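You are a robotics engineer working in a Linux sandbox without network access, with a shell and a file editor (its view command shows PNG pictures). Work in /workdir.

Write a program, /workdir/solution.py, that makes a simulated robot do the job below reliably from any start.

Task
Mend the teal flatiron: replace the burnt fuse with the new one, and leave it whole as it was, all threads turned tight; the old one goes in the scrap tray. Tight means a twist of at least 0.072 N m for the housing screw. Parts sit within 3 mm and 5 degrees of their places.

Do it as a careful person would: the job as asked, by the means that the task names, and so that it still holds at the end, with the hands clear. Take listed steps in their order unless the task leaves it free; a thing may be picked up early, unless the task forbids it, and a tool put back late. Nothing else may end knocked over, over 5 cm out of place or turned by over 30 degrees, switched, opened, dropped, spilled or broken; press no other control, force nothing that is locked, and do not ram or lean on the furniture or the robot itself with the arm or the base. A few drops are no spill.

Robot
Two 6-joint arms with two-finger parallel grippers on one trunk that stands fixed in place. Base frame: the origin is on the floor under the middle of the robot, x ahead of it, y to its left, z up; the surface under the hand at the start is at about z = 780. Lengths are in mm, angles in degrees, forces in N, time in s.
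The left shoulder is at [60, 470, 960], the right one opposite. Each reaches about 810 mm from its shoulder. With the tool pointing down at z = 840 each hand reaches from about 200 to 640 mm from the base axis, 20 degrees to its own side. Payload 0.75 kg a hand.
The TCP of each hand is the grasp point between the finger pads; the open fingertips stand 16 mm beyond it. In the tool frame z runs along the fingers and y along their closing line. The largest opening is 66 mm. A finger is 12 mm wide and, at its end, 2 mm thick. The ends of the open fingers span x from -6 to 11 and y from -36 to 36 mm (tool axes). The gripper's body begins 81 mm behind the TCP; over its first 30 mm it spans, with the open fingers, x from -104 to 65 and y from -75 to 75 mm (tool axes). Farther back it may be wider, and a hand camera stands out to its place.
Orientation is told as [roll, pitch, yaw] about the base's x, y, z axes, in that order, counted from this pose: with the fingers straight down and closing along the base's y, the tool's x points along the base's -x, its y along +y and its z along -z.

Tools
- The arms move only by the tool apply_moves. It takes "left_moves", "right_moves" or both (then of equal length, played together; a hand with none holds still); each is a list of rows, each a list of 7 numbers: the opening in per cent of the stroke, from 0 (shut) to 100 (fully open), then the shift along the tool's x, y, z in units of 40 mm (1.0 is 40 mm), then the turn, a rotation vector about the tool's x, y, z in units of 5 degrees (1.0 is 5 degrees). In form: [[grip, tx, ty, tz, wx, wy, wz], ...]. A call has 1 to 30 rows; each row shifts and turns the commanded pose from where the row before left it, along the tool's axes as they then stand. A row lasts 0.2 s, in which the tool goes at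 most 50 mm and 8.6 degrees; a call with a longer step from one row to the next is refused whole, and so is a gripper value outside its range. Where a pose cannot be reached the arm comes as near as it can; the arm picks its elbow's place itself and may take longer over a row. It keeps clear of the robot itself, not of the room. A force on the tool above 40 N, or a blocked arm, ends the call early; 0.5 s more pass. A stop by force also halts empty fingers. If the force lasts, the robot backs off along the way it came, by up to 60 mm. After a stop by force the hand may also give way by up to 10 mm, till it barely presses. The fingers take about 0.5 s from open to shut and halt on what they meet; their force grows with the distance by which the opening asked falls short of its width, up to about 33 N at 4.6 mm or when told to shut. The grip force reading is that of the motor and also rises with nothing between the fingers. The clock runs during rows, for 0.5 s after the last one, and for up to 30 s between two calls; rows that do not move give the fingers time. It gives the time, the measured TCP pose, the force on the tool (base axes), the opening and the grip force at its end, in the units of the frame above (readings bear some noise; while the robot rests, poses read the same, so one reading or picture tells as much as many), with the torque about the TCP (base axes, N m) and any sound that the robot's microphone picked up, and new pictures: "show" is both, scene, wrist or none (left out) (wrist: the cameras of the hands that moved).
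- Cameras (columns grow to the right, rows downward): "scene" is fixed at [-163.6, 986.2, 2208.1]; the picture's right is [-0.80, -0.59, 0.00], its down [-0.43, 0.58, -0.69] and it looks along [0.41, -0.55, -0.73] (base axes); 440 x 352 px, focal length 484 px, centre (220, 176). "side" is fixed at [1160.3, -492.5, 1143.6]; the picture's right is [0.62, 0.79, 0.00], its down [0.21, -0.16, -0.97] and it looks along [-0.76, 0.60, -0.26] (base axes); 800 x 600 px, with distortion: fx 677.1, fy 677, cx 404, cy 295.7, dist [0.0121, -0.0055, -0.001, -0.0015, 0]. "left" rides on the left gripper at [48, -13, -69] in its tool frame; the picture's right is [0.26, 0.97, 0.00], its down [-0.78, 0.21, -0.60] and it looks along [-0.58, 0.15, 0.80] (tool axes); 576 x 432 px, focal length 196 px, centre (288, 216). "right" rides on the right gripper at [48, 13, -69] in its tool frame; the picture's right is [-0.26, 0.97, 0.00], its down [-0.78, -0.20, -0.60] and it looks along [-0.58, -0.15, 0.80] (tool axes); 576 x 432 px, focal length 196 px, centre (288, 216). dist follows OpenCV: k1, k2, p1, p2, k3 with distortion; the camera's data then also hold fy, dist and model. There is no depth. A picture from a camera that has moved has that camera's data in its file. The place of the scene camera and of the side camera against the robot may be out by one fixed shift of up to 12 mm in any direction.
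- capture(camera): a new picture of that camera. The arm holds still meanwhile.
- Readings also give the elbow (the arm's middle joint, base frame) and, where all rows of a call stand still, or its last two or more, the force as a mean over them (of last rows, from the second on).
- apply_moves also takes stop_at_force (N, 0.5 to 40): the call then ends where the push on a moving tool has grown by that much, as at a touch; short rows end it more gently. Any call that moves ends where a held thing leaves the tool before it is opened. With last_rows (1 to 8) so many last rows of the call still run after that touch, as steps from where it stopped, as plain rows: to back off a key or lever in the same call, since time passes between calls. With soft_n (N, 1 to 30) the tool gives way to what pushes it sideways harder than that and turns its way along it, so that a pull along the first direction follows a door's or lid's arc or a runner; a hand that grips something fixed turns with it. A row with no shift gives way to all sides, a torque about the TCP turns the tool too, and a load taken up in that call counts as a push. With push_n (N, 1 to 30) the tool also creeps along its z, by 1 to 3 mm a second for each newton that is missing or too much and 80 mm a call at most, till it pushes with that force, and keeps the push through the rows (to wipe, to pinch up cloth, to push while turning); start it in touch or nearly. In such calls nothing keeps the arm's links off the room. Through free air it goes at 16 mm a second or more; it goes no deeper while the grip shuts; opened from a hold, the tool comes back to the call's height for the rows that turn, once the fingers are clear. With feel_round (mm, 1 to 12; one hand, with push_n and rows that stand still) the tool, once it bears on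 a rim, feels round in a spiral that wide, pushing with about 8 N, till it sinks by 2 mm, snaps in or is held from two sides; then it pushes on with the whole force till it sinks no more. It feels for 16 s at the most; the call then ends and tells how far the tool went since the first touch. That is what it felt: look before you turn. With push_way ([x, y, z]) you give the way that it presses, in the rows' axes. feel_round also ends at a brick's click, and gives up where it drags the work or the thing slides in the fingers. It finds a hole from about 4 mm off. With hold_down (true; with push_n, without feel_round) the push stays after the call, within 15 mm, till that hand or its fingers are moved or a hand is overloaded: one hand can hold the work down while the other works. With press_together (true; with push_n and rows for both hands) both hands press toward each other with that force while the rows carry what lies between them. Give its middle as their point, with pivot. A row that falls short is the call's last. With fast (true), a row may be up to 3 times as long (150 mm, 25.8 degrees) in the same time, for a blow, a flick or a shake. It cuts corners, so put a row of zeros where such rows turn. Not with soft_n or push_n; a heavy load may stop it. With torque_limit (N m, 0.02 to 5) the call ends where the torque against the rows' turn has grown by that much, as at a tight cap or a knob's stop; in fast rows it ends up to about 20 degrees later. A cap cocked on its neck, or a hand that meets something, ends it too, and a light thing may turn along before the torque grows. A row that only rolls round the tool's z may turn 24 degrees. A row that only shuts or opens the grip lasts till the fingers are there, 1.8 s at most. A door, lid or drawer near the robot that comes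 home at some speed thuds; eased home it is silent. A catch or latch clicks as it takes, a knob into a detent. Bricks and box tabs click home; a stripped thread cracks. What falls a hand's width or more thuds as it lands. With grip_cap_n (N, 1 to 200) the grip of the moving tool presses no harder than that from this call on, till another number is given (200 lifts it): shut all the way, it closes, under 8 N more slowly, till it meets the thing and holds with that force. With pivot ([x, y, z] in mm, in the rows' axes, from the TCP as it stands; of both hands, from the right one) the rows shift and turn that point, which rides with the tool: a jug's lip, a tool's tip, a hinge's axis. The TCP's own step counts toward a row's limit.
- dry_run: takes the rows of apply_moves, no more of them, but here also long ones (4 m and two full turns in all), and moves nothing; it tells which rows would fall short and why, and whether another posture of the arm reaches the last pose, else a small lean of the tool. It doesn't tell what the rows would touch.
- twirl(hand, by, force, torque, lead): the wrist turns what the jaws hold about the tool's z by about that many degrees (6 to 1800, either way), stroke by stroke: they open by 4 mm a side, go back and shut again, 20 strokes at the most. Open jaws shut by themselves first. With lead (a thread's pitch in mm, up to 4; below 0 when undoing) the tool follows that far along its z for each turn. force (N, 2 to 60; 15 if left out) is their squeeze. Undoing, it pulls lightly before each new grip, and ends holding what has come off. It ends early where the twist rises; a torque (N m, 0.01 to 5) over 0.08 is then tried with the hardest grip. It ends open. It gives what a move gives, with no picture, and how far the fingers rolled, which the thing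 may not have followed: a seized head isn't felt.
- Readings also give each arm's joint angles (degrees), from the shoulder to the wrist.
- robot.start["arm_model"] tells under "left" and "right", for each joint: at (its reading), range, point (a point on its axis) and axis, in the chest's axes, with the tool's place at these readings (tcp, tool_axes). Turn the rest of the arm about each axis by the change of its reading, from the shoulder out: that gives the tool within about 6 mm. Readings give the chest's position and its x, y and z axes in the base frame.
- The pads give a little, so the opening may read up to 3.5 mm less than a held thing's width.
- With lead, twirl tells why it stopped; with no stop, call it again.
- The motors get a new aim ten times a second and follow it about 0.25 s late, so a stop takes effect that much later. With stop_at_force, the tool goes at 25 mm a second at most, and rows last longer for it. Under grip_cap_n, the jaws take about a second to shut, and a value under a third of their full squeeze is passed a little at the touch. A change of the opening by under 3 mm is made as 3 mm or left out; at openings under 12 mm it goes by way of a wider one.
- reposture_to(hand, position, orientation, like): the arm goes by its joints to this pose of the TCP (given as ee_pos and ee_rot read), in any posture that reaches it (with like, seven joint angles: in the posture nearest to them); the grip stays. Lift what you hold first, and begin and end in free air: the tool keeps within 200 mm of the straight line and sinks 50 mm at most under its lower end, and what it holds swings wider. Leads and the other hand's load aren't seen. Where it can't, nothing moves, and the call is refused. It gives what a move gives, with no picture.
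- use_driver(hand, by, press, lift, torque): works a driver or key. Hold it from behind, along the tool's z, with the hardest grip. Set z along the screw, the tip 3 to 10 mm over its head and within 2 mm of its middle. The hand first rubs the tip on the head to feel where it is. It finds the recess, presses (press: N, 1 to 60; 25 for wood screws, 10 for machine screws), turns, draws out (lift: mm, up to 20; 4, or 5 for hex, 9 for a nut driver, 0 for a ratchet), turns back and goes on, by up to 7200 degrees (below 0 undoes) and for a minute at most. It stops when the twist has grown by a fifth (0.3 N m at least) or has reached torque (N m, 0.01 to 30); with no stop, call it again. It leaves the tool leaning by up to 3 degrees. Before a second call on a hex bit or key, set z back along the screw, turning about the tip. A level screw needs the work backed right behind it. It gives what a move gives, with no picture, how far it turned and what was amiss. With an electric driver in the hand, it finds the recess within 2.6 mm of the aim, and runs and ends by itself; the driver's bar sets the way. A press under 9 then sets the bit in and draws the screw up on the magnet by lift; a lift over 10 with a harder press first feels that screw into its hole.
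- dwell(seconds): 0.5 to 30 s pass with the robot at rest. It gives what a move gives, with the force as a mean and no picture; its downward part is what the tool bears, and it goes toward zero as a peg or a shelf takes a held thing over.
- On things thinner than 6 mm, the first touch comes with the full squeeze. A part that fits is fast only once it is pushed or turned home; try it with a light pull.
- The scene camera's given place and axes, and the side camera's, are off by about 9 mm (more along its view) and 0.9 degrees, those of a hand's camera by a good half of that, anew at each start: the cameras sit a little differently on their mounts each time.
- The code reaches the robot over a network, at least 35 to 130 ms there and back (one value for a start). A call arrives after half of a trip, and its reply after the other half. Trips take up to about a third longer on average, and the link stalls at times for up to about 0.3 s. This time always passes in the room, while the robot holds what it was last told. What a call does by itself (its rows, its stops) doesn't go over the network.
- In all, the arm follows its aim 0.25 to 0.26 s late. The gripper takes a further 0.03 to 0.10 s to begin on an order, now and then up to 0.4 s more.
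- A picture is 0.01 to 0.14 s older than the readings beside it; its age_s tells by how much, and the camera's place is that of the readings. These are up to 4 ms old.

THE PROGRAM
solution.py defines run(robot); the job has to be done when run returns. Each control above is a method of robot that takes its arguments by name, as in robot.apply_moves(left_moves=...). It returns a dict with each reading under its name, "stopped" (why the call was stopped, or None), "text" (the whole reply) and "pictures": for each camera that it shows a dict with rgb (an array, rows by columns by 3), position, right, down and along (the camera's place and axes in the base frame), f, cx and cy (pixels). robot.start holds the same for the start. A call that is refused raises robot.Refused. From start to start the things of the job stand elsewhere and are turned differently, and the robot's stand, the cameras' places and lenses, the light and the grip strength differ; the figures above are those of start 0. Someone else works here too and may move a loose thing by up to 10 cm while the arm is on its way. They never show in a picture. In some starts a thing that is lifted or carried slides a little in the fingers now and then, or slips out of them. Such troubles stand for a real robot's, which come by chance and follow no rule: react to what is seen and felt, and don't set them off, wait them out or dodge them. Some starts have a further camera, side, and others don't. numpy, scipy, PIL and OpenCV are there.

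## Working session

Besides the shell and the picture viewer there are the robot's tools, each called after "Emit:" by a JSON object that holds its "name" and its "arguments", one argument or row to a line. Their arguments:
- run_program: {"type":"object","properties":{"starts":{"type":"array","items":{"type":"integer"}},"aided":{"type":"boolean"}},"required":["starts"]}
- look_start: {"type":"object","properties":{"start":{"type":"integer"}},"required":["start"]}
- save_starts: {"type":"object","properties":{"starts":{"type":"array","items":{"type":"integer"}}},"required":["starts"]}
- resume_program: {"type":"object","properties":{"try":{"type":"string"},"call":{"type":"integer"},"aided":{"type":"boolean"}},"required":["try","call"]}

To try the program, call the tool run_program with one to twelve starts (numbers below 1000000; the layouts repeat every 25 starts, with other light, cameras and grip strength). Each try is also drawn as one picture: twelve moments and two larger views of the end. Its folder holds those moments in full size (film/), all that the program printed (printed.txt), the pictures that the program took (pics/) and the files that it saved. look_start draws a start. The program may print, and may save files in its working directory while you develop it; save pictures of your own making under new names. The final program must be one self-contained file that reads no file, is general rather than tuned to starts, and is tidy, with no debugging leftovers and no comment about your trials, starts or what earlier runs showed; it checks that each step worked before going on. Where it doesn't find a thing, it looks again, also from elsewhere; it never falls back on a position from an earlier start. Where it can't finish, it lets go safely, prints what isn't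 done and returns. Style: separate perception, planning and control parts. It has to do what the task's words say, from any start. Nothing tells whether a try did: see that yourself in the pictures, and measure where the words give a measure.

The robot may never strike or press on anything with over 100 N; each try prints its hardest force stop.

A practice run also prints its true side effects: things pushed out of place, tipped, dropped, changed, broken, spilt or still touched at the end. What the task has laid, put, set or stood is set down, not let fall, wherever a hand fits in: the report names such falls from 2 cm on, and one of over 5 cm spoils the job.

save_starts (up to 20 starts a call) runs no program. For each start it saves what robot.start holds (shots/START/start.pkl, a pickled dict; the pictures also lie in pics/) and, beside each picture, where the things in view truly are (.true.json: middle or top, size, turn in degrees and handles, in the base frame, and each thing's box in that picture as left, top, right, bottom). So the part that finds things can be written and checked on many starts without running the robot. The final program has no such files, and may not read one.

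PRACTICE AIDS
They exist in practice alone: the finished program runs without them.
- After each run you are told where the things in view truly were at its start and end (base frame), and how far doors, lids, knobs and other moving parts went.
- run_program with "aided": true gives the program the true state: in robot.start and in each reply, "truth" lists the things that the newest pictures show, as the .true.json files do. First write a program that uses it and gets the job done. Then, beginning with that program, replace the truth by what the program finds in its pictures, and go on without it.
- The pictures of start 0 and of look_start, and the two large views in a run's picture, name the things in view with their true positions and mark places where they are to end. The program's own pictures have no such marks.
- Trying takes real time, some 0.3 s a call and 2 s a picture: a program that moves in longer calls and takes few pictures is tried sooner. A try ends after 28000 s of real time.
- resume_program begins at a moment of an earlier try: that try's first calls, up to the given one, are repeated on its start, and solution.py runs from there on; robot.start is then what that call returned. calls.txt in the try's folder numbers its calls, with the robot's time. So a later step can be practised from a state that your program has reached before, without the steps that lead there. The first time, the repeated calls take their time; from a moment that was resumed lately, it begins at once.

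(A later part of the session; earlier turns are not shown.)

```bash
cd /workdir && wc -l src/*.py dev/*.py
```

```text
   127 src/a_geometry.py
    43 src/b_calib.py
   189 src/c_shapes.py
   428 src/c_vision.py
   416 src/d_plan.py
   193 src/e_arm.py
   622 src/f_job.py
    13 dev/an2.py
    11 dev/an3.py
    10 dev/an4.py
    30 dev/an5.py
    25 dev/an6.py
    12 dev/an7.py
    25 dev/an8.py
    26 dev/b_cand.py
     3 dev/cal5.py
    27 dev/chart.py
    30 dev/e1.py
    13 dev/e10.py
    17 dev/e11.py
     8 dev/e12.py
    17 dev/e13.py
    20 dev/e14.py
    12 dev/e15.py
    13 dev/e16.py
    23 dev/e17.py
    15 dev/e18.py
    14 dev/e19.py
    18 dev/e2.py
    15 dev/e20.py
    12 dev/e21.py
    18 dev/e22.py
    26 dev/e23.py
    25 dev/e24.py
    10 dev/e25.py
    10 dev/e26.py
    11 dev/e27.py
    12 dev/e28.py
    14 dev/e29.py
    21 dev/e3.py
     5 dev/e30.py
    14 dev/e31.py
    20 dev/e32.py
    11 dev/e33.py
    23 dev/e34.py
    16 dev/e35.py
    13 dev/e36.py
     8 dev/e37.py
    12 dev/e38.py
    23 dev/e39.py
    39 dev/e4.py
    23 dev/e40.py
    15 dev/e41.py
     9 dev/e42.py
    20 dev/e43.py
    21 dev/e44.py
    30 dev/e5.py
    27 dev/e6.py
    13 dev/e7.py
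    15 dev/e8.py
    19 dev/e9.py
     7 dev/ed.py
    15 dev/fitcal.py
   114 dev/fitdims.py
   180 dev/fitted.py
    26 dev/kin.py
     3 dev/lib.py
   119 dev/mock.py
    24 dev/mont.py
   135 dev/old_control.py
    44 dev/plans.py
    22 dev/rect.py
    32 dev/rv.py
   134 dev/sfm.py
    20 dev/sysid.py
    11 dev/t1.py
    15 dev/t2.py
     8 dev/t3.py
     7 dev/t4.py
     7 dev/tmp.py
    13 dev/tr.py
   148 dev/trace.py
    23 dev/turns.py
    38 dev/vis.py
    24 dev/vt.py
   102 dev/x2.py
    52 dev/xlib.py
  4273 total
```

```bash
cd /workdir && cat src/a_geometry.py src/b_calib.py src/c_shapes.py
```

```text
import contextlib
import itertools
from collections import namedtuple

import cv2
import numpy as np
from scipy import ndimage
from scipy.interpolate import CubicSpline
from scipy.spatial import ConvexHull
from scipy.spatial.transform import Rotation

UP = np.array([0.0, 0.0, 1.0])
TOOL_DOWN = np.diag([-1.0, 1.0, -1.0])


def unit(v):
    return v / (np.linalg.norm(v, axis=-1, keepdims=True) + 1e-12)


def turn(vector):
    """Rotation matrix of a rotation vector given in degrees."""
    return cv2.Rodrigues(np.radians(np.asarray(vector, float)))[0]


def turn_of(matrix):
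    """Rotation vector, in degrees, of a rotation matrix."""
    return Rotation.from_matrix(matrix[:3, :3]).as_rotvec(degrees=True)


def frame(position=(0, 0, 0), rotation=None):
    pose = np.eye(4)
    pose[:3, 3] = position
    if rotation is not None:
        pose[:3, :3] = rotation
    return pose


def inverse(pose):
    return frame(-pose[:3, :3].T @ pose[:3, 3], pose[:3, :3].T)


def apply(pose, points):
    return np.asarray(points, float) @ pose[:3, :3].T + pose[:3, 3]


def shifted(pose, shift):
    return frame(shift) @ pose


def raised(pose, height):
    return shifted(pose, (0, 0, height))


def blend(a, b, share):
    """The pose that lies the given share of the way from a to b."""
    return frame(a[:3, 3] + share * (b[:3, 3] - a[:3, 3]),
                 a[:3, :3] @ turn(share * turn_of(a[:3, :3].T @ b[:3, :3])))


def offset(a, b):
    """Shift (mm) and turn (degrees) that lead from pose a to pose b, in base axes."""
    return np.r_[b[:3, 3] - a[:3, 3], turn_of(b[:3, :3] @ a[:3, :3].T)]


def heading(pose):
    return float(np.degrees(np.arctan2(pose[1, 0], pose[0, 0])))


def wrap(angle, period=360.0):
    return (angle + period / 2) % period - period / 2


def pose_of_reading(position, roll_pitch_yaw):
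    return frame(position, Rotation.from_euler("xyz", roll_pitch_yaw, degrees=True).as_matrix() @ TOOL_DOWN)


class Chain:
    """Kinematics of one arm. Joints in degrees: swing, shoulder, elbow, twist, wrist, roll."""

    USED = [0, 1, 3, 4, 5, 6]
    FLANGE = np.array([[0.0, 0.0, 1.0], [0.0, 1.0, 0.0], [-1.0, 0.0, 0.0]])

    def __init__(self, model, chest):
        points = np.array(model["point"]) + chest
        mirror = np.sign(model["axis"][0][2])
        self.signs = np.array([mirror, 1, 1, mirror, 1, mirror])
        self.shoulder = points[1]
        self.upper = np.linalg.norm(points[3] - points[1])
        self.fore = np.linalg.norm(points[5] - points[3])
        self.hand = np.linalg.norm(np.array(model["tcp"]) + chest - points[5])
        self.crank = 90 - model["at"][1] - np.degrees(np.arcsin((points[3] - points[1])[2] / self.upper))
        limits = np.sort(np.array(model["range"])[self.USED] * self.signs[:, None], axis=1)
        self.low, self.high = limits[:, 0], limits[:, 1]

    def joints_of(self, angles):
        return np.array(angles)[self.USED] * self.signs

    def forward(self, q, jacobian=False):
        """Tool pose, and if wanted its motion (mm, degrees) for one degree of each joint."""
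        swing = turn([0, 0, q[0]])
        elbow = self.shoulder + swing @ turn([0, q[1] + self.crank, 0])[:, 2] * self.upper
        fore = swing @ turn([0, q[1] + q[2] - 90, 0])
        wrist = elbow + fore[:, 0] * self.fore
        hand = fore @ turn([q[3], 0, 0]) @ turn([0, q[4], 0])
        pose = frame(wrist + hand[:, 0] * self.hand, hand @ turn([q[5], 0, 0]) @ self.FLANGE)
        if not jacobian:
            return pose
        axes = np.array([UP, swing[:, 1], swing[:, 1], fore[:, 0], hand[:, 1], hand[:, 0]])
        arms = pose[:3, 3] - np.array([self.shoulder, self.shoulder, elbow, wrist, wrist, wrist])
        return pose, np.vstack([np.radians(np.cross(axes, arms)).T, axes.T])

    def stretch(self, pose):
        """Distance of the wrist from the shoulder when the tool has this pose."""
        return np.linalg.norm(pose[:3, 3] - pose[:3, 2] * self.hand - self.shoulder)

    def solve(self, pose):
        """Elbow-up joints for a pose; the arm is fully stretched if the pose is too far."""
        wrist = pose[:3, 3] - pose[:3, 2] * self.hand - self.shoulder
        span = np.linalg.norm(wrist)
        bend = np.arccos(np.clip((span ** 2 - self.upper ** 2 - self.fore ** 2) / (2 * self.upper * self.fore), -1, 1))
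        rise = np.arcsin(wrist[2] / span) + np.arctan2(self.fore * np.sin(bend), self.upper + self.fore * np.cos(bend))
        q = np.array([np.degrees(np.arctan2(wrist[1], wrist[0])), 90 - np.degrees(rise) - self.crank,
                      np.degrees(bend) + self.crank, 0, 0, 0])
        rest = (turn([0, 0, q[0]]) @ turn([0, q[1] + q[2] - 90, 0])).T @ pose[:3, :3] @ self.FLANGE.T
        q[3:] = np.degrees([np.arctan2(rest[1, 0], -rest[2, 0]), np.arccos(np.clip(rest[0, 0], -1, 1)),
                            np.arctan2(rest[0, 1], rest[0, 2])])
        return q


class Calibration:
    """Maps an arm's joint readings to the true poses of its tool and camera.

    Values: joint offsets (6), sag of four joints under gravity (4), shift (3) and tilt (2) of the
    arm's foot, shift (3) and turn (3) of the camera on its mount.
    """

    SPREAD = np.array([2.0] * 3 + [2.5] * 3 + [0.4] * 4 + [7.0] * 3 + [0.7] * 2 + [4.0] * 3 + [0.4] * 3)

    def __init__(self, chain, mount):
        self.chain = chain
        self.mount = mount
        self.values = np.zeros(len(self.SPREAD))

    def _errors(self, q, values):
        errors = values[:6].copy()
        errors[1:5] += values[6:10] * self.chain.forward(q, True)[1][2, 1:5] / np.radians(500.0)
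        return errors

    def _foot(self, values):
        pivot = self.chain.shoulder
        return frame(pivot + values[10:13], turn([values[13], values[14], 0])) @ frame(-pivot)

    def camera_in_tool(self, values=None):
        values = self.values if values is None else values
        return frame(values[15:18], turn(values[18:21])) @ self.mount

    def tool(self, q, values=None):
        values = self.values if values is None else values
        return self._foot(values) @ self.chain.forward(q + self._errors(q, values))

    def camera(self, q, values=None):
        return self.tool(q, values) @ self.camera_in_tool(values)

    def stretch(self, pose):
        return self.chain.stretch(inverse(self._foot(self.values)) @ pose)

    def joints(self, pose):
        """The joint readings at which the tool truly has this pose."""
        true = self.chain.solve(inverse(self._foot(self.values)) @ pose)
        return true - self._errors(true - self.values[:6], self.values)


class Solid:
    """A convex piece of a thing. A crisp one is measured by its outline, and by its creases if they show."""

    def __init__(self, colour, *corners, crisp=True, creases=True):
        self.colour, self.crisp, self.creases = colour, crisp, creases
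        self.corners = np.vstack(corners)
        self.middle = (self.corners.min(0) + self.corners.max(0)) / 2
        self.radius = np.linalg.norm(self.corners - self.middle, axis=1).max()
        self.hull = ConvexHull(self.corners)
        self.planes = np.unique(self.hull.equations.round(5), axis=0)

    def edges(self, spacing):
        """Points along the edges, the edges' directions there and the planes of the two faces that meet."""
        hull = self.hull
        face, slot = np.nonzero(hull.neighbors > np.arange(len(hull.neighbors))[:, None])
        sides = hull.equations[np.c_[face, hull.neighbors[face, slot]]]
        first, second = (self.corners[hull.simplices[face, (slot + k) % 3]] for k in (1, 2))
        lengths = np.linalg.norm(second - first, axis=1)
        bent = np.sum(sides[:, 0, :3] * sides[:, 1, :3], axis=1) < 0.99999
        counts = np.maximum(lengths / spacing, 1).astype(int) * (bent & (lengths > 0.6))
        edge = np.repeat(np.arange(len(face)), counts)
        share = (np.arange(len(edge)) - (np.cumsum(counts) - counts)[edge] + 0.5) / counts[edge]
        return first[edge] + (second - first)[edge] * share[:, None], unit(second - first)[edge], sides[edge]


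class Shape:
    """A rigid part made of solids, with points along its edges to measure it by and to keep clear of."""

    def __init__(self, *solids):
        self.solids = solids
        self.corners = np.vstack([solid.corners for solid in solids])
        edges = [solid.edges(2.5) for solid in solids]
        points, self.tangents, self.sides = (np.vstack(each) for each in zip(*edges))
        counts = [len(each[0]) for each in edges]
        self.points, self.crisp = points, np.repeat([solid.crisp for solid in solids], counts)
        self.sharp = (np.repeat([solid.creases for solid in solids], counts)
                      & (np.sum(self.sides[:, 0, :3] * self.sides[:, 1, :3], axis=1) < 0.45))
        self.low, self.high = self.corners.min(0), self.corners.max(0)
        self.skin = points[np.unique(points // 6, axis=0, return_index=True)[1]]


PAINT = 0.1


def box(xs, ys, zs):
    ys = ys if np.ndim(ys) else (-ys, ys)
    return np.array(list(itertools.product(xs, ys, zs)), float)


def rod(x, y, radius, zs):
    angles = np.linspace(0, 2 * np.pi, 16, endpoint=False)
    return np.vstack([np.c_[x + radius * np.cos(angles), y + radius * np.sin(angles), np.full(16, z)] for z in zs])


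def mark(x, y, radius, z):
    return rod(x, y, radius, (z, z + PAINT))


def layer(xs, widths, zs, between=(0, 1), inner=None):
    """Corners of a boat-shaped layer, from its half widths at even steps along x."""
    shares = np.linspace(*between, 15 if between == (0, 1) else 6)
    x = xs[0] + shares * (xs[1] - xs[0])
    y = CubicSpline(np.linspace(0, 1, len(widths)), widths)(shares)
    other = -y if inner is None else np.full(len(y), inner)
    return np.vstack([np.c_[x, side, np.full(len(x), z)] for z in zs for side in (y, other)])


def rounded(xs, half_width, radius, zs):
    return np.vstack([rod(x, y, radius, zs) for x in (xs[0] + radius, xs[1] - radius)
                      for y in (radius - half_width, half_width - radius)])


def mirrored(corners):
    return corners * (1, -1, 1)


WOOD, TEAL, WHITE, RED = (165, 153, 125), (50, 135, 135), (215, 208, 198), (185, 65, 62)
BLACK, BLUE, STEEL, BRASS = (60, 62, 72), (165, 190, 195), (150, 148, 143), (150, 120, 45)
DARK, SOOT, PINK, BROWN = (36, 36, 36), (55, 45, 38), (185, 105, 90), (150, 115, 80)

# All parts of the iron are given where they sit in it: x toward its nose, z up from the job board.
SCREWS = {"rear": -107.9, "nose": 81}
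NEEDLE_X, FUSE_X = 54.1, -70.8
FLOOR, POST_TOP, SKIRT_TOP, BOX_TOP, TANK_TOP, DECK, HANDLE_TOP = 12.9, 58.2, 29.8, 43.9, 55.0, 62.0, 133.3

BOARD = Shape(Solid(WOOD, box((-403.1, 377.2), (-219.9, 100.0), (-11.4, 0))))


def holder_walls(inner=(6.3, 18.3), outer=(8.5, 20.3), top=15.0):
    for side in (1, -1):
        yield box((FUSE_X + side * inner[0], FUSE_X + side * outer[0]), outer[1], (FLOOR, top))
        yield box((FUSE_X - outer[0], FUSE_X + outer[0]), (side * inner[1], side * outer[1]), (FLOOR, top))


def fuse_piece(ys):
    half = 6.2
    return box((FUSE_X - half, FUSE_X + half), ys, (FLOOR, 23.9))


SOLEPLATE = Shape(
    Solid(STEEL, layer((-113.3, 111.5), (47.4, 51.7, 51.1, 44.3, 28.4, 3.5), (0, 6.8)), creases=False),
    Solid(STEEL, layer((-108.0, 98.0), (40.0, 45.0, 44.5, 39.0, 25.0, 2.0), (0, FLOOR)), crisp=False),
    Solid(PINK, box((6.9,), 35.6, (FLOOR, FLOOR + PAINT)), box((69.9,), 13.9, (FLOOR, FLOOR + PAINT))),
    Solid(BRASS, rod(NEEDLE_X, 0, 7.1, (FLOOR, 18.5))),
    *(Solid(BRASS, rod(-95.9, side * 28.5, 4.9, (15, 18.1))) for side in (1, -1)),
    *(Solid(BRASS, wall, creases=False) for wall in holder_walls()),
    *(Solid(STEEL, rod(x, 0, 4.9, (FLOOR, POST_TOP)), creases=False) for x in SCREWS.values()),
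    *(Solid(DARK, mark(x, 0, 2.8, POST_TOP)) for x in SCREWS.values()),
    Solid(DARK, box((-140.7, -123.6), 29.8, (7.0, 19.7)), creases=False),
    Solid(STEEL, box((-134.0, -131.9), 12.0, (19, 38.0))))

FUSE_END, FUSE_CAP = 18.1, 12.5
BURNT_FUSE = Shape(Solid(SOOT, fuse_piece(FUSE_END), creases=False))
NEW_FUSE = Shape(
    Solid(WHITE, fuse_piece(FUSE_CAP)),
    *(Solid(BRASS, fuse_piece((side * FUSE_CAP, side * FUSE_END)), creases=False) for side in (1, -1)))

SKIRT = Shape(
    Solid(BLACK, layer((-123.6, 124.9), (54.9, 60.2, 60.0, 51.9, 33.4, 3.6), (SKIRT_TOP,)),
          layer((-123.4, 125.2), (55.0, 59.8, 59.9, 51.5, 32.5, 3.3), (6.2,))),
    Solid(BLACK, box((-42.8, 7.2), 14.0, (SKIRT_TOP,)), box((-43.5, 5.2), 12.1, (BOX_TOP,))),
    Solid(DARK, mark(-8.0, 0, 7.0, BOX_TOP)),
    Solid(DARK, box((-34.0, -26.0), 7.0, (BOX_TOP, BOX_TOP + PAINT))),
    Solid(DARK, mark(NEEDLE_X, 0, 4.4, SKIRT_TOP)))


def tank_layer(between, inner=None):
    return layer((-95.6, 68.8), (47.2, 49.4, 49.1, 45.5, 37.3, 24.3), (SKIRT_TOP, TANK_TOP), between, inner)


TANK_OPENING, TANK_SLOT = (31.4 / 100, 62.9 / 100), 15.0
TANK = Shape(
    Solid(BLUE, tank_layer((0, TANK_OPENING[0]))),
    Solid(BLUE, tank_layer((TANK_OPENING[1], 1))),
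    Solid(BLUE, tank_layer(TANK_OPENING, TANK_SLOT)),
    Solid(BLUE, mirrored(tank_layer(TANK_OPENING, TANK_SLOT))),
    Solid(RED, rod(NEEDLE_X, 0, 7.9, (TANK_TOP, TANK_TOP + 1))),
    Solid(BLACK, mark(NEEDLE_X, 0, 4, TANK_TOP + 1), crisp=False))

HOUSING = Shape(
    Solid(TEAL, layer((-122.5, 122.4), (53.2, 58.6, 58.4, 50.6, 32.7, 3.8), (29.5,)),
          layer((-119.5, 118.5), (49.8, 55.0, 54.6, 46.9, 29.3, 2.1), (59.3,)),
          layer((-115.4, 111.0), (44.3, 49.6, 51.7, 43.8, 24.9, 0.1), (DECK,))),
    Solid(TEAL, rounded((-91, 38), 42, 16, (61,)), rounded((-90, 36), 37, 18, (75,)), crisp=False),
    Solid(WHITE, rounded((-89, 34), 34, 20, (76,)), rounded((-88, 26), 16, 11, (113,)), crisp=False),
    Solid(TEAL, rounded((-88, 26), 16, 11, (113,)), rounded((-87, 24), 13, 10, (123,)), crisp=False),
    Solid(TEAL, rounded((-88.1, -40), 14.1, 6.8, (122.7,)), rod(10.2, 0, 14.4, (122.8,)),
          rounded((-87.7, -40), 14.6, 9.4, (125.9,)), rod(6.2, 0, 14.8, (126.0,)),
          rounded((-85.7, -40), 13.8, 10.7, (130.0,)), rod(1.7, 0, 13.9, (130.6,)),
          rounded((-76.3, -40), 10.0, 7.4, (133.4,)), rod(0.1, 0, 9.9, (133.2,)), creases=False))

HANDLE = Shape(*HOUSING.solids[1:])

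NEEDLE = Shape(Solid(RED, rod(NEEDLE_X, 0, 10.9, (61.4, 80.8)), rod(NEEDLE_X, 0, 9.1, (81.7,))))

LOOSE_NEEDLE = Shape(Solid(RED, rod(NEEDLE_X, 0, 3, (16, DECK)), crisp=False),
                     Solid(RED, rod(NEEDLE_X, 0, 12, (DECK, 88)), crisp=False))

HEEL_FACES = -140.4, -126.4
HEEL = Shape(
    Solid(WHITE, box(HEEL_FACES, 42.6, (18.8,)), box(HEEL_FACES, 44.8, (26.4,)), box(HEEL_FACES, 44.5, (42.9,)),
          box(HEEL_FACES, 35.4, (95.8,)), box(HEEL_FACES, 30.1, (102.3,)), box(HEEL_FACES, 22.9, (104.3,))),
    Solid(WHITE, box((-130, -93.3), 29.9, (62.4, 70.9))),
    Solid(DARK, mark(85.0, 0, 8.0, HEEL_FACES[0] - PAINT)[:, ::-1]))

HEADS = {end: Shape(Solid(STEEL, rod(x, 0, 3.9, (DECK, 65.2)), creases=False))
         for end, x in SCREWS.items()}

TRAY_FLOOR, TRAY_RIM = 4.0, rounded((-48.8, 48.8), 38.6, 6.1, (0, 20.6))
TRAY = Shape(Solid(RED, rounded((-48.8, 48.8), 38.6, 6.1, (0, TRAY_FLOOR)), creases=False),
             *(Solid(RED, TRAY_RIM[side * TRAY_RIM[:, axis] > inner], creases=False)
               for side in (1, -1) for axis, inner in enumerate((44.7, 34.5))))

# The finger on the tool's +y side when the hand is shut.
FINGER_WAIST = box((-14.3, 15.9), (3.6, 17.7), (-20,))
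FINGER = Shape(
    Solid(DARK, box((-1.5, 8.4), (0.2, 1.9), (16.7,)), FINGER_WAIST, creases=False),
    Solid(DARK, FINGER_WAIST, box((-20, 21), (1, 26), (-36,)), box((-28, 28), (1, 29), (-58, -78)), crisp=False))
PALM = Shape(Solid(DARK, box((-104, 65), 80, (-76, -210))), Solid(DARK, box((38, 62), 30, (-61, -76))))

# Room that one hand leaves round the other.
OTHER_HAND = Shape(Solid(DARK, box((-12, 19), 12, (20,)), box((-44, 44), 45, (-60,))),
                   Solid(DARK, box((-122, 83), 98, (-56, -230))))

# Room that the hands stay out of without looking: behind the board, and while travelling close over it.
BACKDROP = Shape(Solid(DARK, box((-500, 500), (-400, -245), (-12, 260))))
ODDS_AND_ENDS = Shape(Solid(DARK, box((-500, 500), (-400, 200), (-12, 24))))
```

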